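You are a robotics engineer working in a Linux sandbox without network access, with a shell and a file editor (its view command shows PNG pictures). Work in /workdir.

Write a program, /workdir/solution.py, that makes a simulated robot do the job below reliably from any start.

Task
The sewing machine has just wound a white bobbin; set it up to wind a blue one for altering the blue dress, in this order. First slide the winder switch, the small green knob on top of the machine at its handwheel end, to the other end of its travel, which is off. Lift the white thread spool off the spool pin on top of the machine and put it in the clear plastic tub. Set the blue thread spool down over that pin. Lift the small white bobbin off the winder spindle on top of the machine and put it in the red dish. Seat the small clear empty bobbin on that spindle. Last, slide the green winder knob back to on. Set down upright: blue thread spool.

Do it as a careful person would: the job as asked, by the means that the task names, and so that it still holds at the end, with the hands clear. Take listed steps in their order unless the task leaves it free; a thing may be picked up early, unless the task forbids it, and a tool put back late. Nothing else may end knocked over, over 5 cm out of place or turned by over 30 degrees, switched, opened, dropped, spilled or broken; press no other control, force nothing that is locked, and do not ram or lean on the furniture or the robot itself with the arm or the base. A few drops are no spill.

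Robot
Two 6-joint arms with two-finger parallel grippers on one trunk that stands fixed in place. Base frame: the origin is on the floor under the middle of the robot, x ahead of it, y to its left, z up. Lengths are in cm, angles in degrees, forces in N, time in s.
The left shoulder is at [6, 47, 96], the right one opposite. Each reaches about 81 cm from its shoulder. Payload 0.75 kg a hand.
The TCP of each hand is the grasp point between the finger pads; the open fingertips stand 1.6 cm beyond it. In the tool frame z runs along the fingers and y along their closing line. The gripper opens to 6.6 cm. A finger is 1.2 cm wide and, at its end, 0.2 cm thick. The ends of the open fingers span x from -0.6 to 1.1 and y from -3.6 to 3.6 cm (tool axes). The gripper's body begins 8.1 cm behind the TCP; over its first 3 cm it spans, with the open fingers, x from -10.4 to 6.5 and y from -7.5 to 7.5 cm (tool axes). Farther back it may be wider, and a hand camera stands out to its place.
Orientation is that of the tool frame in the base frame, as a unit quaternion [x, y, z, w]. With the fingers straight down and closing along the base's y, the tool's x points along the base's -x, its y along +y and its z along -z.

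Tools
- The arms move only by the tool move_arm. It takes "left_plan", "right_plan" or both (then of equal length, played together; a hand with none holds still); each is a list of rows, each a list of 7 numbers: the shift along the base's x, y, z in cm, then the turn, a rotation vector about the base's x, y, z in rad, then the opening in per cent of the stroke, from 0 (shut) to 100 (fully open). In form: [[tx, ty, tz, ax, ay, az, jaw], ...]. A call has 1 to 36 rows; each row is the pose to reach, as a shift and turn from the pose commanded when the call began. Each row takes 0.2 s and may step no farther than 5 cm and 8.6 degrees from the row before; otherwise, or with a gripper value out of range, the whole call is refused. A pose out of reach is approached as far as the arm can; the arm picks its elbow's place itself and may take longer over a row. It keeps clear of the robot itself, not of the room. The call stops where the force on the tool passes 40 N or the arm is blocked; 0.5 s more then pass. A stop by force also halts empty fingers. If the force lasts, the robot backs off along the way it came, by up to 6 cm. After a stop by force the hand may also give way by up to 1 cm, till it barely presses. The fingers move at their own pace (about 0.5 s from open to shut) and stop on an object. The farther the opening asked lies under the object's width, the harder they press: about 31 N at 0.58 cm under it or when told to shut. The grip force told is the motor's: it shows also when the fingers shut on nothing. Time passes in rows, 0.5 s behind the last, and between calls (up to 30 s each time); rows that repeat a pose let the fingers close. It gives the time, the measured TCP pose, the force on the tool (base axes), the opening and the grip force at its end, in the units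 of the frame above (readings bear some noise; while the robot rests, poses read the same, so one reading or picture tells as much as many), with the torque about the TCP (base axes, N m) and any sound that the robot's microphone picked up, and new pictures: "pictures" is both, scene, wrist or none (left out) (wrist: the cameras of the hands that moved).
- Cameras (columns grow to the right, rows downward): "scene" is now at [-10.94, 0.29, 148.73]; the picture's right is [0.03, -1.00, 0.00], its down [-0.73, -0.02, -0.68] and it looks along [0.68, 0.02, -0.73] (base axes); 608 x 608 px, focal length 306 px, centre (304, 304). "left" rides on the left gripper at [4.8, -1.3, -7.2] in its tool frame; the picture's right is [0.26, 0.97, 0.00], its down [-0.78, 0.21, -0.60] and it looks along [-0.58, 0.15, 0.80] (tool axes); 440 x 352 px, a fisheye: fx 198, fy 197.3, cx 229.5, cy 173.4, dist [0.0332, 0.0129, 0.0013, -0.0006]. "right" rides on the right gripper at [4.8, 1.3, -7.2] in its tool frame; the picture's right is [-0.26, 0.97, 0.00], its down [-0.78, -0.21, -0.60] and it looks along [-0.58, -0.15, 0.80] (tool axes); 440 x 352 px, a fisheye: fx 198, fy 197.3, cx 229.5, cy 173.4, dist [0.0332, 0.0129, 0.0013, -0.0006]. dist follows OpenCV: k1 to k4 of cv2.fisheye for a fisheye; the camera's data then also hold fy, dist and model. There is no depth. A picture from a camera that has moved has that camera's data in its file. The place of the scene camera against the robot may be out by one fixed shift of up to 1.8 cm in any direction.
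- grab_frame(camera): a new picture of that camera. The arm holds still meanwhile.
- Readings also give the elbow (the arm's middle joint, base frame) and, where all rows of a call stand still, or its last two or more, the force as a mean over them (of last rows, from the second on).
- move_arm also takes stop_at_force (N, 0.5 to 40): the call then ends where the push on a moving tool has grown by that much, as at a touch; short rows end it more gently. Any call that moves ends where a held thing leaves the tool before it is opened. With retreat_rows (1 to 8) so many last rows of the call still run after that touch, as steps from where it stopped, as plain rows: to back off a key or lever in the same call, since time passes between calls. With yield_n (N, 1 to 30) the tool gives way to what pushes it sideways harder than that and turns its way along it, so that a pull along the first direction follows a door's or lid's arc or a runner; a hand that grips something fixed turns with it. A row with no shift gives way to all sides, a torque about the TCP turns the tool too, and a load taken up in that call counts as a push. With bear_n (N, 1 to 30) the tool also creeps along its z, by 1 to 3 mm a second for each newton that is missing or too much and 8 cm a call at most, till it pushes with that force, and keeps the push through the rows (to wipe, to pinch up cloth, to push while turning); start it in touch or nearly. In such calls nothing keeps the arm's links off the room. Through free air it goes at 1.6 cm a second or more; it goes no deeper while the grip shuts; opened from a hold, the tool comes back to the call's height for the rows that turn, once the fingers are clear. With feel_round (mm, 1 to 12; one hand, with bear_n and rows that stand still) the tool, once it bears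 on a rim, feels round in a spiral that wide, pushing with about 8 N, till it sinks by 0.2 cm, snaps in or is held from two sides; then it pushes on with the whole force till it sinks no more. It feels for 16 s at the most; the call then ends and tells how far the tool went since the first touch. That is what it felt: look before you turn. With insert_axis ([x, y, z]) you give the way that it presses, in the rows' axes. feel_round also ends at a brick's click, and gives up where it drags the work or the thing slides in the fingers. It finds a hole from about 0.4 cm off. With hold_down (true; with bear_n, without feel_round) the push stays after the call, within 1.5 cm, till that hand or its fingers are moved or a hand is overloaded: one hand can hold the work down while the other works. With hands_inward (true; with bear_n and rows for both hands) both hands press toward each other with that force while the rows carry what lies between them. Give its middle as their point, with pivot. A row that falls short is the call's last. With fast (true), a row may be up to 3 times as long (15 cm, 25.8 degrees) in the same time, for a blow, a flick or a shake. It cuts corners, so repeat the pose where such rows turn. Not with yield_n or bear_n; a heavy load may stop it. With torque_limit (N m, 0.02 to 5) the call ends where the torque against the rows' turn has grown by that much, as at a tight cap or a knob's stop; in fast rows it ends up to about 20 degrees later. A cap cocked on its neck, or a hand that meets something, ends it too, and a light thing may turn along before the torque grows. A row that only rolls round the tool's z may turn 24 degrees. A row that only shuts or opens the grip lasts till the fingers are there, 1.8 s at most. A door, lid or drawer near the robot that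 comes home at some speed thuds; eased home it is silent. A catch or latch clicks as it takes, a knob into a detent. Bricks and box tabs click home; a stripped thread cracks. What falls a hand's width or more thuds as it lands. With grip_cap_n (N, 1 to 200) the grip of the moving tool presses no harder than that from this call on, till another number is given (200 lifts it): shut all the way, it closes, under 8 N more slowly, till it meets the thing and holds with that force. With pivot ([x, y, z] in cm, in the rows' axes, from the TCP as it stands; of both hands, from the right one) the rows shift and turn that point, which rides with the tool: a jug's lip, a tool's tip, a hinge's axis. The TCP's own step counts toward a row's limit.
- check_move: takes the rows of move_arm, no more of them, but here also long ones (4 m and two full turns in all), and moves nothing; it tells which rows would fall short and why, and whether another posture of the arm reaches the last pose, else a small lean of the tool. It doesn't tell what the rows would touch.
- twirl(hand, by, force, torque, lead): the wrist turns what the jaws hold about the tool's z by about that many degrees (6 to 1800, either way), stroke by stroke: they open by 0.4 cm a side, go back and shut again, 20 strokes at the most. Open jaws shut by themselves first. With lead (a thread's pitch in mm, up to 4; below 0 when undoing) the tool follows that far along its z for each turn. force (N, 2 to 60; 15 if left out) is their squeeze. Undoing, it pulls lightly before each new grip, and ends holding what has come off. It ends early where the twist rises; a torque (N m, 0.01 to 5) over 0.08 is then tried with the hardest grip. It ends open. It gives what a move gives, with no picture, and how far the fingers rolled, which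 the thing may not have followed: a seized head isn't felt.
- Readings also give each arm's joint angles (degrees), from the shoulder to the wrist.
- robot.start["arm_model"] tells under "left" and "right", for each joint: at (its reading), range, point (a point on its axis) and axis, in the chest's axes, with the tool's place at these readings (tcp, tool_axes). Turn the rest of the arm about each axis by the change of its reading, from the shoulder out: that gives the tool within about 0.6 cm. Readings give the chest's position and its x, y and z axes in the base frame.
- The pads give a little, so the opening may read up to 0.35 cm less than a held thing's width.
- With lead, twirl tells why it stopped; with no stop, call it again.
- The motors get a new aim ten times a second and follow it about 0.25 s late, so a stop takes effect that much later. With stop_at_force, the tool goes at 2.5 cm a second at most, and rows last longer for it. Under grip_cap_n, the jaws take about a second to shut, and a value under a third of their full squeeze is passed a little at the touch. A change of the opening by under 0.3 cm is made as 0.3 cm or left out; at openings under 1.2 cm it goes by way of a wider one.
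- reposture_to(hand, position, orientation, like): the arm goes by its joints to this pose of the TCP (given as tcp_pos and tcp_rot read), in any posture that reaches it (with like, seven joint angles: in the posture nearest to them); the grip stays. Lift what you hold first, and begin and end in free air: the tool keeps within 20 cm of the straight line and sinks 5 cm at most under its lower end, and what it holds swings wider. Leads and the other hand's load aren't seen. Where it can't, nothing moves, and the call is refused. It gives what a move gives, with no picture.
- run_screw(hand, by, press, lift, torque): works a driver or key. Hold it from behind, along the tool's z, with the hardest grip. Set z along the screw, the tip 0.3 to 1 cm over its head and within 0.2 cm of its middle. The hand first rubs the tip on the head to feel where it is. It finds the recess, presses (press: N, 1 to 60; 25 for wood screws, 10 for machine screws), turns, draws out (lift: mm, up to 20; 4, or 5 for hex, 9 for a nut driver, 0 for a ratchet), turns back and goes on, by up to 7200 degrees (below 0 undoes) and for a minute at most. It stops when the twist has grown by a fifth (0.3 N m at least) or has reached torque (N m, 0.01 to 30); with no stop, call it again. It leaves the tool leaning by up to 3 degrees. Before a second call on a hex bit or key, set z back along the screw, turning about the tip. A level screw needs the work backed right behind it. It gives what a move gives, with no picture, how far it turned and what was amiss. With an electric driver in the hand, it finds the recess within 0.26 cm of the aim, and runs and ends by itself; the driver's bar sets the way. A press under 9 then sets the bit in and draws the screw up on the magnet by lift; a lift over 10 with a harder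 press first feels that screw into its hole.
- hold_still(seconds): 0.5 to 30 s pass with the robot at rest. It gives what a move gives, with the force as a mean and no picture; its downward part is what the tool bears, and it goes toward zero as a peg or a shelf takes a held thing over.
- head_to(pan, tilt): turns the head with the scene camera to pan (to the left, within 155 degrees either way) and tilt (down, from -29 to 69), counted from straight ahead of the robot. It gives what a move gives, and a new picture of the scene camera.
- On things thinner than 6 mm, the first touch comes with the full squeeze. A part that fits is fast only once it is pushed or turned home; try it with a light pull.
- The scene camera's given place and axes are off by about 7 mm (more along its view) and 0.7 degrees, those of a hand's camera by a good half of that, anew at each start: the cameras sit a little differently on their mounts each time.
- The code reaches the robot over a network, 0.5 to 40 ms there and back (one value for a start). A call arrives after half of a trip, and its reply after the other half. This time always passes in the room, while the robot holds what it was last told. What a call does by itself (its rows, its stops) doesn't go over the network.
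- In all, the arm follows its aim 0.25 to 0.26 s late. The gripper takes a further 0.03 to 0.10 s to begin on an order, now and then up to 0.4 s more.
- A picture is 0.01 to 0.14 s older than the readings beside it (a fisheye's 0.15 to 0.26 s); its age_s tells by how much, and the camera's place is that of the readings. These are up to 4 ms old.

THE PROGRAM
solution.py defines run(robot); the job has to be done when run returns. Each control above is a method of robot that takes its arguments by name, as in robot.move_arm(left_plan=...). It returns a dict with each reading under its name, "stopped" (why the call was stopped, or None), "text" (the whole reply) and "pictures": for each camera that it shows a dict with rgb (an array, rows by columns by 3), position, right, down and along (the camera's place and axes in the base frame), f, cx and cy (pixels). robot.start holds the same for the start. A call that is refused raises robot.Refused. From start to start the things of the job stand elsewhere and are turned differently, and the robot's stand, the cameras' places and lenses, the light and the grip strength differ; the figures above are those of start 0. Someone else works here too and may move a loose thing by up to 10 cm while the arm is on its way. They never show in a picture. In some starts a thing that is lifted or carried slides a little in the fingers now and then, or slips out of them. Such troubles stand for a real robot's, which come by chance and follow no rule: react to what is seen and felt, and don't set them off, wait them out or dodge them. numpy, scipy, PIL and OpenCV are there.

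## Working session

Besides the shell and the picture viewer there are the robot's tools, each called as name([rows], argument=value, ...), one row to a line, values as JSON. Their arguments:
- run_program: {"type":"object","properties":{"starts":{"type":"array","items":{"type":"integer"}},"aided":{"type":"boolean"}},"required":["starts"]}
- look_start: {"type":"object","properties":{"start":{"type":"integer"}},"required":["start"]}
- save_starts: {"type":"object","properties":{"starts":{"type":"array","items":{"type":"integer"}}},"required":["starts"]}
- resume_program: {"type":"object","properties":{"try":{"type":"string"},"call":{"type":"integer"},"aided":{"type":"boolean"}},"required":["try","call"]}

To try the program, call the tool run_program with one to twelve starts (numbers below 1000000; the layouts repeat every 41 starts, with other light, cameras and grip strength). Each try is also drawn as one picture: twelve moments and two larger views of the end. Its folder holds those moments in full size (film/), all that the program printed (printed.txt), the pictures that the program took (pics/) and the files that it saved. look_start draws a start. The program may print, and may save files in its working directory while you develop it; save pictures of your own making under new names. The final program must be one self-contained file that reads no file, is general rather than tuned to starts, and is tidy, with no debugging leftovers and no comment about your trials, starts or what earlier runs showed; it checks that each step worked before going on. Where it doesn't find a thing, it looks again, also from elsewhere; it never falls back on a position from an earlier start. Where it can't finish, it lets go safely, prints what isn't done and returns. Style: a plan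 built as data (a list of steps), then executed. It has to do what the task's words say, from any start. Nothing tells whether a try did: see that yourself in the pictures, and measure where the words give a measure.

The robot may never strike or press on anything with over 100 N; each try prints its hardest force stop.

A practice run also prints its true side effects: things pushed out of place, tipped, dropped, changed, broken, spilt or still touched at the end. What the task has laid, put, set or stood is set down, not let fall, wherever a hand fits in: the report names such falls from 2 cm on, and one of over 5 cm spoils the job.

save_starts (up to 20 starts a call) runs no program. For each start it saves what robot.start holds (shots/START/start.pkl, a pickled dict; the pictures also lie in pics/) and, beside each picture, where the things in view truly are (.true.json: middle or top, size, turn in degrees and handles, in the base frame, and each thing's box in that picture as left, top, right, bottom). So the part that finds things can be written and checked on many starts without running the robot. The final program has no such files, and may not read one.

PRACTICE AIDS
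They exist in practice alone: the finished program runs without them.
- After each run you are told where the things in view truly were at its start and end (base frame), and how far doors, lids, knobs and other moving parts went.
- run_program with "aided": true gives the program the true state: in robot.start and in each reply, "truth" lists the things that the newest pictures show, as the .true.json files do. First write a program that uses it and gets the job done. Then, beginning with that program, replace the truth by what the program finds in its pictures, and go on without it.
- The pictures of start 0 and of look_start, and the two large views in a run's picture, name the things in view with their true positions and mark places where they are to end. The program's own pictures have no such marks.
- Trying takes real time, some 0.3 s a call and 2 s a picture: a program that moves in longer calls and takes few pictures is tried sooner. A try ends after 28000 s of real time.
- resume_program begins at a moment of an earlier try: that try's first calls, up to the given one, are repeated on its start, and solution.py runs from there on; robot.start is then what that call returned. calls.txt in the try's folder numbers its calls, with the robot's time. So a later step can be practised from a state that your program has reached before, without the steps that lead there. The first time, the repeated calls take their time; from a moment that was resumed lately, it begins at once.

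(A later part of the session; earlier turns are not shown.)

run_program(starts=[56,66,53,70,69,84,48,50,52,57])

```text
start 56: the program ran to its end; ended at 288 s after 129 calls; force stops 0; side effects: none; picture: runs/014_start56/film.png
truly, at the start (base frame, cm): winder switch middle [38.0, -69.4, 104.9], slid to 1.4 (shut 0.0, open 1.4); thread spool middle [47.4, -62.9, 106.4], turned -135.0 degrees; notions tub middle [72.9, -21.8, 78.5], turned -51.0 degrees; thread spool middle [34.6, -77.7, 78.1], turned 93.0 degrees; spool pin top [47.4, -62.9, 104.3], turned -135.0 degrees; pin dish middle [21.1, -77.5, 77.5], turned -133.0 degrees; empty bobbin middle [22.7, -85.8, 76.6], turned 169.0 degrees; bobbin winder top [40.0, -67.5, 104.4], turned -135.0 degrees; stitch pattern dial middle [35.0, -62.3, 98.1], turned to 0.0 degrees (shut 0.0, open 90.0); reverse lever middle [41.5, -57.2, 96.9], slid to -0.0 (shut 0.0, open 1.2); stitch length dial middle [35.0, -62.3, 90.5], turned to 0.0 degrees (shut 0.0, open 180.0); presser foot lever middle [50.3, -53.4, 93.8], turned to 19.9 degrees (shut 0.0, open 20.0); handwheel middle [34.9, -73.3, 98.8], turned to -0.0 degrees (shut 0.0, open 360.0); start button middle [53.8, -47.1, 93.1], slid to -0.0 (shut 0.0, open 0.2); sewing machine middle [50.7, -57.1, 92.7], turned -135.0 degrees; bobbin cover middle [51.4, -47.2, 83.3], slid to 0.0 (shut 0.0, open 3.8)
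truly, at the end (base frame, cm): winder switch middle [38.0, -69.4, 104.9], slid to 1.4 (shut 0.0, open 1.4); thread spool middle [73.2, -21.8, 78.5], turned -75.0 degrees; notions tub middle [73.0, -21.8, 78.5], turned -51.0 degrees; thread spool middle [47.5, -63.0, 106.4], turned 22.0 degrees; wound bobbin middle [21.3, -77.5, 79.0], turned 100.0 degrees; pin dish middle [21.1, -77.5, 77.5], turned -133.0 degrees; empty bobbin middle [40.0, -67.6, 105.0], turned 108.0 degrees; bobbin winder top [40.0, -67.5, 104.4], turned -135.0 degrees; stitch pattern dial middle [35.1, -62.3, 98.1], turned to 0.0 degrees (shut 0.0, open 90.0); reverse lever middle [41.5, -57.2, 96.9], slid to -0.0 (shut 0.0, open 1.2); stitch length dial middle [35.1, -62.3, 90.5], turned to 0.0 degrees (shut 0.0, open 180.0); presser foot lever middle [50.3, -53.4, 93.8], turned to 19.6 degrees (shut 0.0, open 20.0); handwheel middle [34.9, -73.3, 98.8], turned to -0.0 degrees (shut 0.0, open 360.0); start button middle [53.8, -47.1, 93.1], slid to -0.0 (shut 0.0, open 0.2); sewing machine middle [50.7, -57.1, 92.7], turned -135.0 degrees; bobbin cover middle [51.4, -47.2, 83.3], slid to 0.0 (shut 0.0, open 3.8)
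truly, parts that move: winder switch slides from 0 (shut) to 14 (open) mm: 14 at the start, -0 to 14 on the way, 14 at the end; stitch pattern dial turns from 0 (shut) to 90 (open) degrees: 0 at the start, 0 to 0 on the way, 0 at the end; reverse lever slides from 0 (shut) to 12 (open) mm: -0 at the start, -0 to -0 on the way, -0 at the end; stitch length dial turns from 0 (shut) to 180 (open) degrees: 0 at the start, 0 to 0 on the way, 0 at the end; presser foot lever turns from 0 (shut) to 20 (open) degrees: 19.9 at the start, 19.6 to 19.9 on the way, 19.6 at the end; handwheel turns from 0 (shut) to 360 (open) degrees: -0 at the start, -0 to -0 on the way, -0 at the end; start button slides from 0 (shut) to 2 (open) mm: -0 at the start, -0 to -0 on the way, -0 at the end; bobbin cover slides from 0 (shut) to 38 (open) mm: 0 at the start, 0 to 0 on the way, 0 at the end
done: the machine is set up to wind the blue bobbin
calls 129 cpu 53 troubles []

start 66: the program ran to its end; ended at 286 s after 128 calls; force stops 0; side effects: none; picture: runs/014_start66/film.png
truly, at the start (base frame, cm): winder switch middle [31.0, -83.6, 104.9], slid to 1.4 (shut 0.0, open 1.4); thread spool middle [40.3, -77.1, 106.4], turned -135.0 degrees; notions tub middle [74.2, -38.3, 78.5], turned 9.0 degrees; thread spool middle [28.8, -95.4, 78.1], turned 84.0 degrees; spool pin top [40.3, -77.1, 104.3], turned -135.0 degrees; wound bobbin middle [32.9, -81.7, 105.0], turned -135.0 degrees; pin dish middle [14.0, -86.0, 77.5], turned -179.0 degrees; empty bobbin middle [25.5, -90.0, 76.6], turned -150.0 degrees; bobbin winder top [32.9, -81.7, 104.4], turned -135.0 degrees; stitch pattern dial middle [28.0, -76.4, 98.1], turned to 0.0 degrees (shut 0.0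, open 90.0); handwheel middle [27.8, -87.4, 98.8], turned to -0.0 degrees (shut 0.0, open 360.0); stitch length dial middle [28.0, -76.4, 90.5], turned to 0.0 degrees (shut 0.0, open 180.0); reverse lever middle [34.5, -71.4, 96.9], slid to -0.0 (shut 0.0, open 1.2); power switch middle [26.1, -84.2, 86.4], slid to -0.0 (shut 0.0, open 1.4); sewing machine middle [43.7, -71.2, 92.7], turned -135.0 degrees; presser foot lever middle [43.3, -67.6, 93.8], turned to 19.9 degrees (shut 0.0, open 20.0)
truly, at the end (base frame, cm): winder switch middle [31.0, -83.6, 104.9], slid to 1.4 (shut 0.0, open 1.4); thread spool middle [71.6, -38.6, 78.5], turned -85.0 degrees; notions tub middle [74.5, -38.2, 78.5], turned 9.0 degrees; thread spool middle [40.3, -77.2, 106.4], turned 44.0 degrees; spool pin top [40.3, -77.1, 104.3], turned -135.0 degrees; wound bobbin middle [14.1, -86.1, 79.0], turned 175.0 degrees; pin dish middle [14.0, -86.0, 77.5], turned -179.0 degrees; empty bobbin middle [32.9, -81.7, 105.0], turned 166.0 degrees; bobbin winder top [32.9, -81.7, 104.4], turned -135.0 degrees; stitch pattern dial middle [28.0, -76.4, 98.1], turned to 0.0 degrees (shut 0.0, open 90.0); stitch length dial middle [28.0, -76.4, 90.5], turned to 0.0 degrees (shut 0.0, open 180.0); reverse lever middle [34.5, -71.4, 96.9], slid to -0.0 (shut 0.0, open 1.2); power switch middle [26.1, -84.2, 86.4], slid to -0.0 (shut 0.0, open 1.4); sewing machine middle [43.7, -71.2, 92.7], turned -135.0 degrees; presser foot lever middle [43.3, -67.5, 93.8], turned to 19.7 degrees (shut 0.0, open 20.0)
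truly, parts that move: winder switch slides from 0 (shut) to 14 (open) mm: 14 at the start, -0 to 14 on the way, 14 at the end; stitch pattern dial turns from 0 (shut) to 90 (open) degrees: 0 at the start, 0 to 0 on the way, 0 at the end; handwheel turns from 0 (shut) to 360 (open) degrees: -0 at the start, -0 to -0 on the way, -0 at the end; stitch length dial turns from 0 (shut) to 180 (open) degrees: 0 at the start, 0 to 0 on the way, 0 at the end; reverse lever slides from 0 (shut) to 12 (open) mm: -0 at the start, -0 to -0 on the way, -0 at the end; power switch slides from 0 (shut) to 14 (open) mm: -0 at the start, -0 to -0 on the way, -0 at the end; presser foot lever turns from 0 (shut) to 20 (open) degrees: 19.9 at the start, 19.7 to 19.9 on the way, 19.7 at the end; winder spindle turns from 0 (shut) to 360 (open) degrees: -0 at the start, -1.9 to -0 on the way, -1.9 at the end
done: the machine is set up to wind the blue bobbin
calls 128 cpu 63 troubles []

start 53: the program ran to its end; ended at 360 s after 167 calls; force stops 0; side effects: none; picture: runs/014_start53/film.png
truly, at the start (base frame, cm): winder switch middle [41.0, -17.2, 104.9], slid to 1.4 (shut 0.0, open 1.4); thread spool middle [43.0, -6.0, 106.4], turned -90.0 degrees; notions tub middle [40.6, 59.3, 78.5], turned 116.0 degrees; thread spool middle [37.6, -27.7, 78.1], turned 114.0 degrees; spool pin top [43.0, -6.0, 104.3], turned -90.0 degrees; wound bobbin middle [41.0, -14.5, 105.0], turned -90.0 degrees; pin dish middle [30.2, -39.9, 77.5], turned -167.0 degrees; empty bobbin middle [39.8, -41.3, 76.6], turned -70.0 degrees; bobbin winder top [41.0, -14.5, 104.4], turned -90.0 degrees; handwheel middle [41.5, -22.1, 98.8], turned to -0.0 degrees (shut 0.0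, open 360.0); winder spindle middle [41.0, -14.5, 104.8], turned to -0.0 degrees (shut 0.0, open 360.0); stitch pattern dial middle [33.8, -14.3, 98.1], turned to 0.0 degrees (shut 0.0, open 90.0); power switch middle [38.0, -21.1, 86.4], slid to -0.0 (shut 0.0, open 1.4); stitch length dial middle [33.8, -14.3, 90.5], turned to 0.0 degrees (shut 0.0, open 180.0); start button middle [36.3, 9.8, 93.1], slid to -0.0 (shut 0.0, open 0.2)
truly, at the end (base frame, cm): winder switch middle [41.0, -17.2, 104.9], slid to 1.4 (shut 0.0, open 1.4); thread spool middle [40.5, 59.4, 78.5], turned 4.0 degrees; notions tub middle [40.7, 59.3, 78.5], turned 116.0 degrees; thread spool middle [43.0, -6.0, 106.4], turned 84.0 degrees; spool pin top [43.0, -6.0, 104.3], turned -90.0 degrees; wound bobbin middle [30.4, -40.0, 78.9], turned -63.0 degrees; pin dish middle [30.2, -39.9, 77.5], turned -167.0 degrees; empty bobbin middle [41.0, -14.5, 105.0], turned 72.0 degrees; bobbin winder top [41.0, -14.5, 104.4], turned -90.0 degrees; handwheel middle [41.5, -22.1, 98.8], turned to 0.0 degrees (shut 0.0, open 360.0); winder spindle middle [41.0, -14.5, 104.8], turned to 1.5 degrees (shut 0.0, open 360.0); stitch pattern dial middle [33.8, -14.3, 98.1], turned to 0.0 degrees (shut 0.0, open 90.0); power switch middle [38.0, -21.1, 86.4], slid to -0.0 (shut 0.0, open 1.4); stitch length dial middle [33.8, -14.3, 90.5], turned to 0.0 degrees (shut 0.0, open 180.0); start button middle [36.3, 9.8, 93.1], slid to -0.0 (shut 0.0, open 0.2)
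truly, parts that move: winder switch slides from 0 (shut) to 14 (open) mm: 14 at the start, -0 to 14 on the way, 14 at the end; handwheel turns from 0 (shut) to 360 (open) degrees: -0 at the start, -0 to -0 on the way, 0 at the end; winder spindle turns from 0 (shut) to 360 (open) degrees: -0 at the start, -0 to 1.5 on the way, 1.5 at the end; stitch pattern dial turns from 0 (shut) to 90 (open) degrees: 0 at the start, 0 to 0 on the way, 0 at the end; power switch slides from 0 (shut) to 14 (open) mm: -0 at the start, -0 to -0 on the way, -0 at the end; stitch length dial turns from 0 (shut) to 180 (open) degrees: 0 at the start, 0 to 0 on the way, 0 at the end; start button slides from 0 (shut) to 2 (open) mm: -0 at the start, -0 to -0 on the way, -0 at the end; reverse lever slides from 0 (shut) to 12 (open) mm: -0 at the start, -0 to -0 on the way, -0 at the end
done: the machine is set up to wind the blue bobbin
calls 167 cpu 84 troubles []

start 70: the program ran to its end; ended at 417 s after 186 calls; force stops 0; side effects: none; picture: runs/014_start70/film.png
truly, at the start (base frame, cm): winder switch middle [51.0, -17.2, 104.9], slid to 1.4 (shut 0.0, open 1.4); thread spool middle [53.0, -6.0, 106.4], turned -90.0 degrees; notions tub middle [46.6, 54.0, 78.5], turned -161.0 degrees; thread spool middle [39.2, -21.2, 78.1], turned 138.0 degrees; spool pin top [53.0, -6.0, 104.3], turned -90.0 degrees; wound bobbin middle [51.0, -14.5, 105.0], turned -90.0 degrees; pin dish middle [38.8, -37.9, 77.5], turned 176.0 degrees; bobbin winder top [51.0, -14.5, 104.4], turned -90.0 degrees; handwheel middle [51.5, -22.1, 98.8], turned to -0.0 degrees (shut 0.0, open 360.0); stitch pattern dial middle [43.8, -14.3, 98.1], turned to 0.0 degrees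 (shut 0.0, open 90.0); power switch middle [48.0, -21.1, 86.4], slid to -0.0 (shut 0.0, open 1.4); stitch length dial middle [43.8, -14.3, 90.5], turned to 0.0 degrees (shut 0.0, open 180.0)
truly, at the end (base frame, cm): winder switch middle [51.0, -17.2, 104.9], slid to 1.4 (shut 0.0, open 1.4); thread spool middle [46.7, 54.1, 78.5], turned -107.0 degrees; notions tub middle [46.7, 54.0, 78.5], turned -161.0 degrees; thread spool middle [53.1, -6.0, 106.4], turned 180.0 degrees; spool pin top [53.0, -6.0, 104.3], turned -90.0 degrees; wound bobbin middle [39.2, -37.8, 79.0], turned 161.0 degrees; pin dish middle [38.8, -37.9, 77.5], turned 176.0 degrees; empty bobbin middle [51.0, -14.5, 105.0], turned -178.0 degrees; bobbin winder top [51.0, -14.5, 104.4], turned -90.0 degrees; handwheel middle [51.5, -22.1, 98.8], turned to -0.0 degrees (shut 0.0, open 360.0); stitch pattern dial middle [43.8, -14.2, 98.1], turned to 0.0 degrees (shut 0.0, open 90.0); power switch middle [48.0, -21.1, 86.4], slid to -0.0 (shut 0.0, open 1.4); stitch length dial middle [43.8, -14.2, 90.5], turned to 0.0 degrees (shut 0.0, open 180.0)
truly, parts that move: winder switch slides from 0 (shut) to 14 (open) mm: 14 at the start, -0 to 14 on the way, 14 at the end; handwheel turns from 0 (shut) to 360 (open) degrees: -0 at the start, -0 to -0 on the way, -0 at the end; stitch pattern dial turns from 0 (shut) to 90 (open) degrees: 0 at the start, 0 to 0 on the way, 0 at the end; power switch slides from 0 (shut) to 14 (open) mm: -0 at the start, -0 to -0 on the way, -0 at the end; stitch length dial turns from 0 (shut) to 180 (open) degrees: 0 at the start, 0 to 0 on the way, 0 at the end; reverse lever slides from 0 (shut) to 12 (open) mm: -0 at the start, -0 to -0 on the way, -0 at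 the end; presser foot lever turns from 0 (shut) to 20 (open) degrees: 19.9 at the start, 19.4 to 19.9 on the way, 19.4 at the end; start button slides from 0 (shut) to 2 (open) mm: -0 at the start, -0 to -0 on the way, -0 at the end
done: the machine is set up to wind the blue bobbin
calls 186 cpu 91 troubles []

start 69: the program ran to its end; ended at 366 s after 164 calls; force stops 0; side effects: none; picture: runs/014_start69/film.png
truly, at the start (base frame, cm): winder switch middle [56.0, -22.2, 104.9], slid to 1.4 (shut 0.0, open 1.4); thread spool middle [58.0, -11.0, 106.4], turned -90.0 degrees; notions tub middle [53.0, 45.4, 78.5], turned -128.0 degrees; thread spool middle [60.2, -41.7, 78.1], turned -37.0 degrees; spool pin top [58.0, -11.0, 104.3], turned -90.0 degrees; wound bobbin middle [56.0, -19.5, 105.0], turned -90.0 degrees; pin dish middle [44.6, -44.2, 77.5], turned 31.0 degrees; empty bobbin middle [59.8, -48.0, 76.6], turned 71.0 degrees; bobbin winder top [56.0, -19.5, 104.4], turned -90.0 degrees; handwheel middle [56.5, -27.1, 98.8], turned to -0.0 degrees (shut 0.0, open 360.0); stitch pattern dial middle [48.8, -19.3, 98.1], turned to 0.0 degrees (shut 0.0, open 90.0); stitch length dial middle [48.8, -19.3, 90.5], turned to 0.0 degrees (shut 0.0, open 180.0)
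truly, at the end (base frame, cm): thread spool middle [53.0, 45.6, 78.5], turned -80.0 degrees; notions tub middle [53.2, 45.4, 78.5], turned -128.0 degrees; thread spool middle [58.1, -11.1, 106.4], turned 25.0 degrees; spool pin top [58.0, -11.0, 104.3], turned -90.0 degrees; wound bobbin middle [44.9, -44.3, 79.0], turned -100.0 degrees; pin dish middle [44.6, -44.2, 77.5], turned 31.0 degrees; empty bobbin middle [56.0, -19.5, 105.0], turned 161.0 degrees; bobbin winder top [56.0, -19.5, 104.4], turned -90.0 degrees; handwheel middle [56.5, -27.1, 98.8], turned to 0.0 degrees (shut 0.0, open 360.0); stitch pattern dial middle [48.8, -19.2, 98.1], turned to 0.0 degrees (shut 0.0, open 90.0); stitch length dial middle [48.8, -19.2, 90.5], turned to 0.0 degrees (shut 0.0, open 180.0)
truly, parts that move: winder switch slides from 0 (shut) to 14 (open) mm: 14 at the start, -0 to 14 on the way, 14 at the end; handwheel turns from 0 (shut) to 360 (open) degrees: -0 at the start, -0 to -0 on the way, 0 at the end; stitch pattern dial turns from 0 (shut) to 90 (open) degrees: 0 at the start, 0 to 0 on the way, 0 at the end; stitch length dial turns from 0 (shut) to 180 (open) degrees: 0 at the start, 0 to 0 on the way, 0 at the end; reverse lever slides from 0 (shut) to 12 (open) mm: -0 at the start, -0 to -0 on the way, -0 at the end; presser foot lever turns from 0 (shut) to 20 (open) degrees: 19.9 at the start, 19.6 to 19.9 on the way, 19.6 at the end; bobbin cover slides from 0 (shut) to 38 (open) mm: 0 at the start, 0 to 0 on the way, 0 at the end; power switch slides from 0 (shut) to 14 (open) mm: -0 at the start, -0 to -0 on the way, -0 at the end
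done: the machine is set up to wind the blue bobbin
calls 164 cpu 78 troubles []

start 84: the program ran to its end; ended at 352 s after 162 calls; force stops 0; side effects: none; picture: runs/014_start84/film.png
truly, at the start (base frame, cm): winder switch middle [46.0, -22.2, 104.9], slid to 1.4 (shut 0.0, open 1.4); thread spool middle [48.0, -11.0, 106.4], turned -90.0 degrees; notions tub middle [45.1, 53.1, 78.5], turned -112.0 degrees; thread spool middle [37.1, -32.9, 78.1], turned 61.0 degrees; spool pin top [48.0, -11.0, 104.3], turned -90.0 degrees; wound bobbin middle [46.0, -19.5, 105.0], turned -90.0 degrees; pin dish middle [40.2, -45.6, 77.5], turned 62.0 degrees; empty bobbin middle [42.2, -35.4, 76.6], turned 42.0 degrees; bobbin winder top [46.0, -19.5, 104.4], turned -90.0 degrees; handwheel middle [46.5, -27.1, 98.8], turned to -0.0 degrees (shut 0.0, open 360.0); stitch pattern dial middle [38.8, -19.3, 98.1], turned to 0.0 degrees (shut 0.0, open 90.0); power switch middle [43.0, -26.1, 86.4], slid to -0.0 (shut 0.0, open 1.4); stitch length dial middle [38.8, -19.3, 90.5], turned to 0.0 degrees (shut 0.0, open 180.0); reverse lever middle [39.9, -11.1, 96.9], slid to -0.0 (shut 0.0, open 1.2)
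truly, at the end (base frame, cm): winder switch middle [46.0, -22.2, 104.9], slid to 1.4 (shut 0.0, open 1.4); thread spool middle [45.1, 53.0, 78.5], turned -75.0 degrees; notions tub middle [45.1, 53.1, 78.5], turned -112.0 degrees; thread spool middle [48.1, -11.0, 106.4], turned 115.0 degrees; spool pin top [48.0, -11.0, 104.3], turned -90.0 degrees; wound bobbin middle [40.5, -45.5, 79.0], turned 179.0 degrees; pin dish middle [40.2, -45.6, 77.5], turned 62.0 degrees; empty bobbin middle [46.0, -19.5, 105.0], turned 28.0 degrees; bobbin winder top [46.0, -19.5, 104.4], turned -90.0 degrees; handwheel middle [46.5, -27.1, 98.8], turned to 0.0 degrees (shut 0.0, open 360.0); stitch pattern dial middle [38.8, -19.2, 98.1], turned to 0.0 degrees (shut 0.0, open 90.0); power switch middle [43.0, -26.1, 86.4], slid to -0.0 (shut 0.0, open 1.4); stitch length dial middle [38.8, -19.2, 90.5], turned to 0.0 degrees (shut 0.0, open 180.0); reverse lever middle [39.9, -11.1, 96.9], slid to -0.0 (shut 0.0, open 1.2)
truly, parts that move: winder switch slides from 0 (shut) to 14 (open) mm: 14 at the start, -0 to 14 on the way, 14 at the end; handwheel turns from 0 (shut) to 360 (open) degrees: -0 at the start, -0 to -0 on the way, 0 at the end; stitch pattern dial turns from 0 (shut) to 90 (open) degrees: 0 at the start, 0 to 0 on the way, 0 at the end; power switch slides from 0 (shut) to 14 (open) mm: -0 at the start, -0 to -0 on the way, -0 at the end; stitch length dial turns from 0 (shut) to 180 (open) degrees: 0 at the start, 0 to 0 on the way, 0 at the end; reverse lever slides from 0 (shut) to 12 (open) mm: -0 at the start, -0 to -0 on the way, -0 at the end; presser foot lever turns from 0 (shut) to 20 (open) degrees: 19.9 at the start, 19.6 to 19.9 on the way, 19.6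 at the end; winder spindle turns from 0 (shut) to 360 (open) degrees: -0 at the start, -0 to 0.3 on the way, 0.1 at the end
done: the machine is set up to wind the blue bobbin
calls 162 cpu 73 troubles []

start 48: the program ran to its end; ended at 445 s after 214 calls; force stops 0; side effects: none; picture: runs/014_start48/film.png
truly, at the start (base frame, cm): winder switch middle [51.0, -17.2, 104.9], slid to 1.4 (shut 0.0, open 1.4); thread spool middle [53.0, -6.0, 106.4], turned -90.0 degrees; notions tub middle [48.0, 50.1, 78.5], turned -111.0 degrees; thread spool middle [52.6, -31.4, 78.1], turned -149.0 degrees; spool pin top [53.0, -6.0, 104.3], turned -90.0 degrees; wound bobbin middle [51.0, -14.5, 105.0], turned -90.0 degrees; pin dish middle [42.3, -32.5, 77.5], turned 45.0 degrees; empty bobbin middle [49.2, -23.2, 76.6], turned 65.0 degrees; bobbin winder top [51.0, -14.5, 104.4], turned -90.0 degrees; handwheel middle [51.5, -22.1, 98.8], turned to -0.0 degrees (shut 0.0, open 360.0); stitch pattern dial middle [43.8, -14.3, 98.1], turned to 0.0 degrees (shut 0.0, open 90.0); stitch length dial middle [43.8, -14.3, 90.5], turned to 0.0 degrees (shut 0.0, open 180.0)
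truly, at the end (base frame, cm): winder switch middle [51.0, -17.2, 104.9], slid to 1.4 (shut 0.0, open 1.4); thread spool middle [48.2, 50.1, 78.5], turned -77.0 degrees; notions tub middle [48.1, 50.1, 78.5], turned -111.0 degrees; thread spool middle [53.1, -6.0, 106.4], turned 161.0 degrees; spool pin top [53.0, -6.0, 104.3], turned -90.0 degrees; wound bobbin middle [42.4, -32.4, 79.0], turned -160.0 degrees; pin dish middle [42.3, -32.5, 77.5], turned 45.0 degrees; empty bobbin middle [51.0, -14.5, 105.0], turned 74.0 degrees; bobbin winder top [51.0, -14.5, 104.4], turned -90.0 degrees; handwheel middle [51.5, -22.1, 98.8], turned to -0.0 degrees (shut 0.0, open 360.0); stitch pattern dial middle [43.8, -14.3, 98.1], turned to 0.0 degrees (shut 0.0, open 90.0); power switch middle [48.0, -21.1, 86.4], slid to -0.0 (shut 0.0, open 1.4); stitch length dial middle [43.8, -14.3, 90.5], turned to 0.0 degrees (shut 0.0, open 180.0)
truly, parts that move: winder switch slides from 0 (shut) to 14 (open) mm: 14 at the start, -0 to 14 on the way, 14 at the end; handwheel turns from 0 (shut) to 360 (open) degrees: -0 at the start, -0 to -0 on the way, -0 at the end; stitch pattern dial turns from 0 (shut) to 90 (open) degrees: 0 at the start, 0 to 0 on the way, 0 at the end; stitch length dial turns from 0 (shut) to 180 (open) degrees: 0 at the start, 0 to 0 on the way, 0 at the end; reverse lever slides from 0 (shut) to 12 (open) mm: -0 at the start, -0 to -0 on the way, -0 at the end; presser foot lever turns from 0 (shut) to 20 (open) degrees: 19.9 at the start, 19.7 to 19.9 on the way, 19.7 at the end; start button slides from 0 (shut) to 2 (open) mm: -0 at the start, -0 to -0 on the way, -0 at the end; power switch slides from 0 (shut) to 14 (open) mm: -0 at the start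, -0 to -0 on the way, -0 at the end
done: the machine is set up to wind the blue bobbin
calls 214 cpu 87 troubles []

start 50: the program ran to its end; ended at 454 s after 186 calls; force stops 0; side effects: none; picture: runs/014_start50/film.png
truly, at the start (base frame, cm): winder switch middle [51.0, -17.2, 104.9], slid to 1.4 (shut 0.0, open 1.4); thread spool middle [53.0, -6.0, 106.4], turned -90.0 degrees; notions tub middle [40.6, 53.1, 78.5], turned -143.0 degrees; thread spool middle [47.3, -30.0, 78.1], turned -124.0 degrees; spool pin top [53.0, -6.0, 104.3], turned -90.0 degrees; wound bobbin middle [51.0, -14.5, 105.0], turned -90.0 degrees; pin dish middle [42.4, -40.8, 77.5], turned 169.0 degrees; empty bobbin middle [49.3, -24.3, 76.6], turned 100.0 degrees; bobbin winder top [51.0, -14.5, 104.4], turned -90.0 degrees; handwheel middle [51.5, -22.1, 98.8], turned to -0.0 degrees (shut 0.0, open 360.0); stitch pattern dial middle [43.8, -14.3, 98.1], turned to 0.0 degrees (shut 0.0, open 90.0); power switch middle [48.0, -21.1, 86.4], slid to -0.0 (shut 0.0, open 1.4); stitch length dial middle [43.8, -14.3, 90.5], turned to 0.0 degrees (shut 0.0, open 180.0)
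truly, at the end (base frame, cm): winder switch middle [51.0, -17.2, 104.9], slid to 1.4 (shut 0.0, open 1.4); thread spool middle [40.8, 53.1, 78.5], turned -91.0 degrees; notions tub middle [40.8, 53.1, 78.5], turned -143.0 degrees; thread spool middle [53.0, -6.0, 106.4], turned -84.0 degrees; spool pin top [53.0, -6.0, 104.3], turned -90.0 degrees; wound bobbin middle [42.7, -40.6, 79.0], turned 175.0 degrees; pin dish middle [42.4, -40.8, 77.5], turned 169.0 degrees; empty bobbin middle [51.0, -14.5, 105.0], turned 9.0 degrees; bobbin winder top [51.0, -14.5, 104.4], turned -90.0 degrees; handwheel middle [51.5, -22.1, 98.8], turned to 0.0 degrees (shut 0.0, open 360.0); stitch pattern dial middle [43.8, -14.2, 98.1], turned to 0.0 degrees (shut 0.0, open 90.0); power switch middle [48.0, -21.1, 86.4], slid to -0.0 (shut 0.0, open 1.4); stitch length dial middle [43.8, -14.2, 90.5], turned to 0.0 degrees (shut 0.0, open 180.0)
truly, parts that move: winder switch slides from 0 (shut) to 14 (open) mm: 14 at the start, 0.6 to 14 on the way, 14 at the end; handwheel turns from 0 (shut) to 360 (open) degrees: -0 at the start, -0 to -0 on the way, 0 at the end; stitch pattern dial turns from 0 (shut) to 90 (open) degrees: 0 at the start, 0 to 0 on the way, 0 at the end; power switch slides from 0 (shut) to 14 (open) mm: -0 at the start, -0 to -0 on the way, -0 at the end; stitch length dial turns from 0 (shut) to 180 (open) degrees: 0 at the start, 0 to 0 on the way, 0 at the end; reverse lever slides from 0 (shut) to 12 (open) mm: -0 at the start, -0 to -0 on the way, -0 at the end; presser foot lever turns from 0 (shut) to 20 (open) degrees: 19.9 at the start, 19.7 to 19.9 on the way, 19.7 at the end; winder spindle turns from 0 (shut) to 360 (open) degrees: -0 at the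 start, -8.8 to -0 on the way, -8.7 at the end
done: the machine is set up to wind the blue bobbin
calls 186 cpu 113 troubles ['c43 the white spool is no longer where it was']

start 52: the program ran to its end; ended at 340 s after 154 calls; force stops 0; side effects: none; picture: runs/014_start52/film.png
truly, at the start (base frame, cm): thread spool middle [53.0, -6.0, 106.4], turned -90.0 degrees; notions tub middle [51.3, 54.2, 78.5], turned -157.0 degrees; thread spool middle [45.4, -26.0, 78.1], turned 18.0 degrees; spool pin top [53.0, -6.0, 104.3], turned -90.0 degrees; wound bobbin middle [51.0, -14.5, 105.0], turned -90.0 degrees; pin dish middle [43.2, -39.5, 77.5], turned 113.0 degrees; empty bobbin middle [57.7, -37.1, 76.6], turned 88.0 degrees; bobbin winder top [51.0, -14.5, 104.4], turned -90.0 degrees; handwheel middle [51.5, -22.1, 98.8], turned to -0.0 degrees (shut 0.0, open 360.0); stitch pattern dial middle [43.8, -14.3, 98.1], turned to 0.0 degrees (shut 0.0, open 90.0); stitch length dial middle [43.8, -14.3, 90.5], turned to 0.0 degrees (shut 0.0, open 180.0)
truly, at the end (base frame, cm): thread spool middle [51.6, 54.1, 78.5], turned -111.0 degrees; notions tub middle [51.4, 54.2, 78.5], turned -157.0 degrees; thread spool middle [53.0, -6.1, 106.4], turned 58.0 degrees; spool pin top [53.0, -6.0, 104.3], turned -90.0 degrees; wound bobbin middle [43.6, -39.4, 79.0], turned -171.0 degrees; pin dish middle [43.2, -39.5, 77.5], turned 113.0 degrees; empty bobbin middle [51.0, -14.5, 105.0], turned 87.0 degrees; bobbin winder top [51.0, -14.5, 104.4], turned -90.0 degrees; handwheel middle [51.5, -22.1, 98.8], turned to -0.0 degrees (shut 0.0, open 360.0); stitch pattern dial middle [43.8, -14.3, 98.1], turned to 0.0 degrees (shut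 0.0, open 90.0); power switch middle [48.0, -21.1, 86.4], slid to -0.0 (shut 0.0, open 1.4); stitch length dial middle [43.8, -14.3, 90.5], turned to 0.0 degrees (shut 0.0, open 180.0)
truly, parts that move: handwheel turns from 0 (shut) to 360 (open) degrees: -0 at the start, -0 to -0 on the way, -0 at the end; stitch pattern dial turns from 0 (shut) to 90 (open) degrees: 0 at the start, 0 to 0 on the way, 0 at the end; stitch length dial turns from 0 (shut) to 180 (open) degrees: 0 at the start, 0 to 0 on the way, 0 at the end; reverse lever slides from 0 (shut) to 12 (open) mm: -0 at the start, -0 to -0 on the way, -0 at the end; presser foot lever turns from 0 (shut) to 20 (open) degrees: 19.9 at the start, 19.7 to 19.9 on the way, 19.7 at the end; needle slides from 0 (shut) to 29 (open) mm: 0.9 at the start, 0.9 to 1.1 on the way, 1.1 at the end; start button slides from 0 (shut) to 2 (open) mm: -0 at the start, -0 to -0 on the way, -0 at the end; winder switch slides from 0 (shut) to 14 (open) mm: 14 at the start, -0 to 14 on the way, 14 at the end
done: the machine is set up to wind the blue bobbin
calls 154 cpu 76 troubles []

start 57: the program ran to its end; ended at 337 s after 143 calls; force stops 0; side effects: none; picture: runs/014_start57/film.png
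truly, at the start (base frame, cm): winder switch middle [41.0, -17.2, 104.9], slid to 1.4 (shut 0.0, open 1.4); thread spool middle [43.0, -6.0, 106.4], turned -90.0 degrees; notions tub middle [40.0, 54.6, 78.5], turned 3.0 degrees; thread spool middle [42.6, -25.4, 78.1], turned -90.0 degrees; spool pin top [43.0, -6.0, 104.3], turned -90.0 degrees; wound bobbin middle [41.0, -14.5, 105.0], turned -90.0 degrees; pin dish middle [32.5, -40.3, 77.5], turned 5.0 degrees; empty bobbin middle [37.2, -24.2, 76.6], turned -52.0 degrees; bobbin winder top [41.0, -14.5, 104.4], turned -90.0 degrees; handwheel middle [41.5, -22.1, 98.8], turned to -0.0 degrees (shut 0.0, open 360.0); stitch pattern dial middle [33.8, -14.3, 98.1], turned to 0.0 degrees (shut 0.0, open 90.0); power switch middle [38.0, -21.1, 86.4], slid to -0.0 (shut 0.0, open 1.4); stitch length dial middle [33.8, -14.3, 90.5], turned to 0.0 degrees (shut 0.0, open 180.0); start button middle [36.3, 9.8, 93.1], slid to -0.0 (shut 0.0, open 0.2)
truly, at the end (base frame, cm): winder switch middle [41.0, -17.2, 104.9], slid to 1.4 (shut 0.0, open 1.4); thread spool middle [40.4, 54.6, 78.5], turned 41.0 degrees; notions tub middle [40.3, 54.6, 78.5], turned 3.0 degrees; thread spool middle [43.0, -5.9, 106.4], turned -110.0 degrees; spool pin top [43.0, -6.0, 104.3], turned -90.0 degrees; wound bobbin middle [32.6, -40.1, 79.0], turned 179.0 degrees; pin dish middle [32.5, -40.3, 77.5], turned 5.0 degrees; empty bobbin middle [41.0, -14.5, 105.0], turned -84.0 degrees; bobbin winder top [41.0, -14.5, 104.4], turned -90.0 degrees; handwheel middle [41.5, -22.1, 98.8], turned to -0.0 degrees (shut 0.0, open 360.0); winder spindle middle [41.0, -14.5, 104.8], turned to 0.9 degrees (shut 0.0, open 360.0); stitch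 pattern dial middle [33.8, -14.2, 98.1], turned to 0.0 degrees (shut 0.0, open 90.0); power switch middle [38.0, -21.1, 86.4], slid to -0.0 (shut 0.0, open 1.4); stitch length dial middle [33.8, -14.2, 90.5], turned to 0.0 degrees (shut 0.0, open 180.0); start button middle [36.3, 9.8, 93.1], slid to -0.0 (shut 0.0, open 0.2)
truly, parts that move: winder switch slides from 0 (shut) to 14 (open) mm: 14 at the start, -0 to 14 on the way, 14 at the end; handwheel turns from 0 (shut) to 360 (open) degrees: -0 at the start, -0 to -0 on the way, -0 at the end; stitch pattern dial turns from 0 (shut) to 90 (open) degrees: 0 at the start, 0 to 0 on the way, 0 at the end; power switch slides from 0 (shut) to 14 (open) mm: -0 at the start, -0 to -0 on the way, -0 at the end; stitch length dial turns from 0 (shut) to 180 (open) degrees: 0 at the start, 0 to 0 on the way, 0 at the end; start button slides from 0 (shut) to 2 (open) mm: -0 at the start, -0 to -0 on the way, -0 at the end; reverse lever slides from 0 (shut) to 12 (open) mm: -0 at the start, -0 to -0 on the way, -0 at the end; presser foot lever turns from 0 (shut) to 20 (open) degrees: 19.9 at the start, 19.7 to 19.9 on the way, 19.7 at the end
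done: the machine is set up to wind the blue bobbin
calls 143 cpu 84 troubles []
```

```bash
cd /workdir; sed 's/off \[[^]]*\] left \[[^]]*\] \[[^]]*\]//; s/dq \[[^]]*\]//; s/array//g; s/  */ /g' runs/014_start50/log.txt | cut -c1-170 | head -150
```

```text
 fit#0 call1 machine share 0.78 n 277 moved 2.08 [ 0.52 -0.42 0.82]
 fit#1 call1 machine share 0.78 n 279 moved 1.56 [ 0.51 -0.37 10.72]
 fit#2 call1 machine share 0.17 n 105 moved 1.04 [ 0.09 -0. -1.58]
 fit#3 call1 machine share 0.78 n 277 moved 2.13 [ 0.54 -0.42 0.84]
 fit#4 call1 machine share 0.18 n 115 moved 1.22 [ 0.08 0.08 -0.18]
 fit#5 call1 machine share 0.16 n 86 moved 0.45 [-0. 0.05 -1.46]
 fit#6 call1 machine share 0.22 n 121 moved 1.08 [0.06 0.05 3.85]
 fit#7 call1 machine share 0.11 n 104 moved 0.93 [ 0.04 -0.09 1.97]
 grip call2 6.6 -> 6.6 0.0
 choose [ -7. -10. 37.]
 r call3 t12 n14 at [-7.04 -9.94 37.4 ] err [-0.04 0.06 0.4 ] w 6.6 F [-5.5, -1.0, -5.9]
 fit#8 call4 fingers share 0.88 n 258 moved [ 0.46 0.33 -0.32] [ 0.82 0.03 -0.06]
 fit#9 call4 machine share 0.62 n 274 moved 3.99 [-5.24 -0.61 3.6 ]
 look True tool [-4.5 -8.98 38. ] 
 choose (90, 30)
 r call5 t16 n12 at [-0.63 -5. 34.04] err [ 0.07 -0.23 -0.25] w 3.4 F [-16.2, -6.3, -12.0]
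== read_switch call5 ['right']
 fit#10 call6 machine share 0.78 n 205 moved 0.26 [ 0.94 -0.18 0.67]
 look True tool [-0.59 -5.02 33.99] 
 fit#11 call6 green share 0.97 n 59 moved [0.71 0.01 0.01] [-0. -0. -0.]
 r call7 t19 n4 at [ 0.12 -3.96 31.31] err [ 0.11 -0.25 -0.4 ] w 3.4 F [-12.6, -5.2, -9.8]
 r call8 t20 n2 at [ 0.13 -3.72 31.56] err [ 0.13 -0.02 -0.15] w 3.4 F [16.9, 7.3, 8.8]
 r call9 t22 n2 at [ 0.12 -3.15 30.1 ] err [ 0.12 -0.08 -0.06] w 3.4 F [-7.4, -2.6, -6.2]
 grip call10 2.1 -> 2.08 0.0
 r call11 t26 n11 C at [-1.58 -3.15 29.96] err [ 0.37 -0.08 -0.18] w 2.12 F [10.2, 4.1, 2.0]
 r call12 t28 n2 C at [-1.39 -3.13 30.27] err [ 0.01 -0.05 0.13] w 2.08 F [-13.3, -4.8, -8.8]
 grip call13 3.4 -> 3.4 0.0
 r call14 t31 n5 at [-1.3 -4.37 33.24] err [ 0.07 0.06 -0.15] w 3.4 F [-2.0, 0.7, -1.1]
== read_switch call14 ['right']
 fit#12 call15 machine share 0.78 n 190 moved 0.01 [ 0.04 -0. 0.03]
 look True tool [-1.31 -4.37 33.25] 
 fit#13 call15 green share 0.92 n 65 moved [-0.64 0. 0.01] [-0. -0. 0.]
== search call15 ['', 'tub']
 fit#14 call16 machine share 0.80 n 278 moved 0.18 [-0. -0.27 0.02]
 fit#15 call16 pale share 1.00 n 31 moved [0.27 0.09 0. ] [-0. -0. 6.54]
 fit#16 call16 pale share 1.00 n 31 moved [-0.2 -0.4 -0. ] [ 0. -0. -7.35]
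 fit#17 call16 pale share 1.00 n 31 moved [-0.62 -0.16 -0. ] [-0. -0. 6.56]
 fit#18 call16 pale share 1.00 n 31 moved [0.26 0.08 0. ] [-0. -0. -7.48]
 spot tub [-6. 62. 0.] False (([-10.46, 67.46, 0. ]), ([-0., 0., 1.]), False)
 best_grasp left white spool -1.37 (-50, 65)
 best_grasp right white spool -inf None
 best_grasp left white spool -0.42 (-50, 65)
 best_grasp right white spool 0.46 (40, 50)
== take call16 ['right', 'white spool', '', '']
 route 2
 r call17 t63 n31 at [-1.06 6.29 36.4 ] err [-0.16 0.23 0.1 ] w 4.4 F [4.3, 4.3, 1.4]
 fit#19 call18 machine share 0.87 n 175 moved 0.11 [-0.18 0.14 -0.03]
 look True tool [-1.13 6.38 36.45] 
 fit#20 call18 pale/lit/metal share 0.96 n 183 moved [-0.06 0.01 0.01] [ 0. 0. -0.]
 sight white spool True [ 1.95 8.47 28.31]
 r call19 t66 n5 at [ 0.46 7.33 33.99] err [-0.08 0.03 0.22] w 4.4 F [4.4, 2.6, 3.5]
 fit#21 call20 machine share 0.86 n 190 moved 0.1 [-0.03 -0.01 -0.06]
 look True tool [ 0.39 7.35 33.93] 
 fit#22 call20 pale/lit/metal share 0.96 n 231 moved [-0.04 0.02 -0. ] [0. 0. 0.]
 sight white spool True [ 1.91 8.46 28.3 ]
 r call21 t68 n3 at [ 1.46 7.92 31.95] err [-0.04 -0.19 -0.12] w 4.4 F [-7.1, -6.3, -6.0]
 r call22 t70 n2 at [ 1.42 8.1 32.04] err [-0.08 -0.01 -0.03] w 4.4 F [1.8, 3.0, -1.4]
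 fit#23 call23 machine share 0.95 n 193 moved 0.14 [ 0.02 0.08 -0.06]
 look True tool [ 1.48 8.13 32.17] 
 fit#24 call23 pale/lit/metal share 0.91 n 280 moved [-0.03 0. 0.03] [-0. 0. 0.]
 sight white spool True [ 1.88 8.44 28.33]
 grip call24 3.36 -> 3.4 0.0
 grip call25 0 -> 2.8 32.1
 r call26 t77 n16 C at [ 1.45 8.23 38.19] err [-0.01 0.13 -0.38] w 2.8 F [6.9, 7.5, 6.1]
 fit#25 call27 pale/lit/dark share 0.87 n 191 moved [-0.02 0. 0.02] [-0.08 -0.04 0. ]
 fit#26 call27 machine share 0.85 n 222 moved 0.01 [-0.01 0.16 0.08]
 look True tool [ 1.43 8.21 38.18] load white spool grip [0.29 0.01 0.92] tilt 49.9 foot [ 1.82 8.53 34.36] axis [0.03 0.28]
== stand_in call27 ['right', '']
 way (([-0.8 , 14.19, 28.14]), 50, 0)
 route 2
 r call28 t82 n15 at [-1.22 13.69 34. ] err [-0.09 -0.1 0.04] w 2.8 F [-12.1, -12.0, -8.9]
 fit#27 call29 pale/lit/dark share 0.93 n 188 moved [ 0.01 -0.01 -0. ] [-0.08 -0.01 0. ]
 fit#28 call29 machine share 0.66 n 292 moved 0.11 [ 0.04 -0.05 0.01]
 look True tool [-1.21 13.68 33.88] load white spool grip [ 0.29 -0. 0.93] tilt 49.9 foot [-0.89 14.08 30.06] axis [0.25 0.19]
 r call30 t84 n2 at [-1.14 13.83 33.09] err [-0. 0.05 0.33] w 2.8 F [4.1, 6.1, 4.8]
 r call31 t85 n2 at [-1.13 13.83 32.84] err [0.01 0.05 0.08] w 2.8 F [-0.8, -0.2, 0.0]
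 r call32 t88 n6 C at [-1.13 13.89 31.91] err [0.01 0.11 0.25] w 2.8 F [6.6, 6.5, 2.9]
== let_go call32 ['right', '']
 r call33 t89 n1 C at [-1.15 13.89 31.92] err [-0.02 0. 0.01] w 2.8 F [-1.5, -3.1, -2.0]
 grip call34 3.26 -> 3.28 0.0
 grip call35 4.4 -> 4.36 0.1
 r call36 t93 n4 at [-2.35 12.73 33.85] err [ 0.09 0.31 -0.57] w 4.36 F [5.6, 6.6, 2.9]
 fit#29 call37 machine share 0.68 n 281 moved 0.07 [-0.09 0.08 -0.01]
 look True tool [-2.33 12.71 33.93] 
 fit#30 call37 pale/lit/dark share 0.97 n 178 moved [ 0.06 0.06 -0. ] [ 0. -0. 0.]
 sight white spool True [-0.7 14.39 28.14]
 best_grasp left white spool 0.11 (-50, 50)
 best_grasp right white spool -inf None
== take call37 ['left', 'white spool', '', '']
 route 3
 r call38 t101 n31 at [-21.12 -32.31 40.27] err [-0.1 0.08 0.47] w 4.36 F [-2.1, 0.9, -4.9]
 grip call39 6.6 -> 6.6 0.1
 choose [-8. 22. 37.]
 l call40 t107 n20 at [-7.87 21.9 37.17] err [ 0.13 -0.1 0.17] w 6.6 F [0.4, 0.3, -1.2]
 fit#31 call41 fingers share 0.93 n 256 moved [ 0.11 0.41 -0.41] [ 0.07 -0.41 -0.23]
 fit#32 call41 machine share 0.69 n 296 moved 2.3 [0.44 2.77 0.76]
 look True tool [-5.95 22.44 37.58] 
 l call42 t111 n5 at [-3.31 17.23 35.91] err [-0.17 -0.06 -0.23] w 4.4 F [2.9, -2.9, 1.0]
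 fit#33 call43 machine share 0.65 n 297 moved 0.13 [ 0.08 0.04 -0.19]
 look True tool [-3.25 17.31 35.9 ] 
 fit#34 call43 pale/lit/dark share 0.25 n 150 moved [-0.83 0.61 -0. ] [-0. -0. 0.]
 sight white spool False [-0.7 14.39 28.14]
 xx take the white spool is no longer where it was
 XX c43 the white spool is no longer where it was
 choose [-4.92 19.3 39.29]
 l call44 t114 n6 at [-4.8 19.33 38.87] err [ 0.12 0.03 -0.42] w 4.4 F [13.5, -10.4, 8.9]
== search call44 ['', 'white spool']
== look_at call44 ['right', '', '']
 choose [-8.96 0.09 44.86]
 l call45 t120 n21 at [-20.7 61.99 40.16] err [-0.01 0.11 0.45] w 4.4 F [2.0, -1.3, 2.6]
 r call46 t124 n17 at [-8.86 0.11 44.56] err [ 0.09 0.02 -0.3 ] w 6.56 F [6.0, 3.7, 6.2]
 fit#35 call47 machine share 0.78 n 265 moved 0.08 [-0. -0.02 0.03]
 look True tool [-8.93 0.07 44.57] 
 fit#36 call47 pale/lit/metal share 0.12 n 89 moved [ 0. -0. -0.] [0. 0. 0.]
 fit#37 call47 pale/lit/dark share 0.95 n 57 moved [0.07 0.31 0.02] [-0. 0. 0.]
 fit#38 call47 pale/lit/dark share 0.42 n 59 moved [0. 0.09 0.01] [-0. 0. -0.]
 fit#39 call47 pale/lit/dark share 0.32 n 73 moved [0.22 0.1 0.01] [-0. 0. -0.]
 fit#40 call47 pale/lit/dark share 0.39 n 23 moved [-0.01 -0.11 -0. ] [ 0. -0. 0.]
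 fit#41 call47 pale/dark/dark share 0.38 n 63 moved [-0. -0.21 -0.1 ] [-1.4 0. -0. ]
 fit#42 call47 pale/dark/dark share 0.27 n 49 moved [-0. 0.02 0.02] [ 2.29 -0. -0. ]
 fit#43 call47 pale/dark/dark share 0.39 n 72 moved [ 0. -0.01 0. ] [ 2.03 0. -0. ]
 fit#44 call47 pale/dark/dark share 0.62 n 50 moved [ 0. -0.13 -0.05] [ 2.93 -0. -0. ]
 spot white spool [-0.7 14.39 28.14] True (([ 0.38, 23.39, 28.16]), ([0., 0., 1.]), False)
 best_grasp left white spool 0.36 (-40, 35)
 best_grasp right white spool -inf None
== take call47 ['left', 'white spool', '', '']
 r call48 t158 n17 at [-20.92 -32.44 39.96] err [ 0.16 -0.07 0.13] w 6.56 F [6.7, 0.5, 6.7]
 l call49 t164 n20 at [-1.76 25.02 37.09] err [-0.04 -0.13 0.07] w 4.4 F [-2.2, 2.9, -3.0]
 fit#45 call50 machine share 0.73 n 264 moved 0.06 [0.02 0.02 0.02]
 look True tool [-1.81 25.04 37.11] 
 fit#46 call50 pale/lit/dark share 0.91 n 144 moved [-0.12 0.14 0.02] [-0. -0. 0.]
 sight white spool True [ 0.38 23.58 28.17]
 l call51 t166 n5 at [-0.58 24.53 33.98] err [ 0.03 0.13 -0.07] w 4.4 F [-3.7, 3.6, -3.1]
 fit#47 call52 machine share 0.70 n 220 moved 0.07 [ 0.08 0.08 -0.1 ]
 look True tool [-0.58 24.5 34. ] 
 fit#48 call52 pale/lit/dark share 0.84 n 193 moved [-0.04 -0.01 0. ] [-0. -0. -0.]
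 sight white spool True [ 0.34 23.59 28.18]
 l call53 t168 n3 at [-0.04 23.69 31.74] err [-0.14 -0.1 -0.32] w 4.4 F [-8.8, 8.6, -9.0]
 l call54 t170 n2 at [ 0.11 23.87 31.83] err [-0. 0.08 -0.23] w 4.4 F [-9.5, 8.0, -9.3]
 fit#49 call55 machine share 0.61 n 207 moved 0.02 [-0.03 0.03 -0.04]
 look True tool [ 0.08 23.89 31.83] 
 fit#50 call55 pale/lit/dark share 0.87 n 223 moved [ 0.01 0.01 -0.03] [-0. 0. 0.]
 sight white spool True [ 0.36 23.6 28.15]
 grip call56 3.36 -> 3.4 0.0
 grip call57 0 -> 2.72 31.9
 l call58 t175 n4 at [-0.06 23.98 33.38] err [-0.12 0.11 -0.06] w 2.72 F [4.5, -4.3, 2.0]
 fit#51 call59 pale/lit/dark share 0.92 n 175 moved [-0.03 -0.01 0.06] [ 0.05 0.06 -0. ]
 fit#52 call59 machine share 0.65 n 253 moved 0.01 [-0.02 0.02 -0.04]
 look True tool [-0.07 23.96 33.38] load white spool grip [ 0.1 -0.01 0.82] tilt 34.9 foot [ 0.22 23.71 29.65] axis [ 0. -0.1]
== stand_in call59 ['left', '', 'tub']
```

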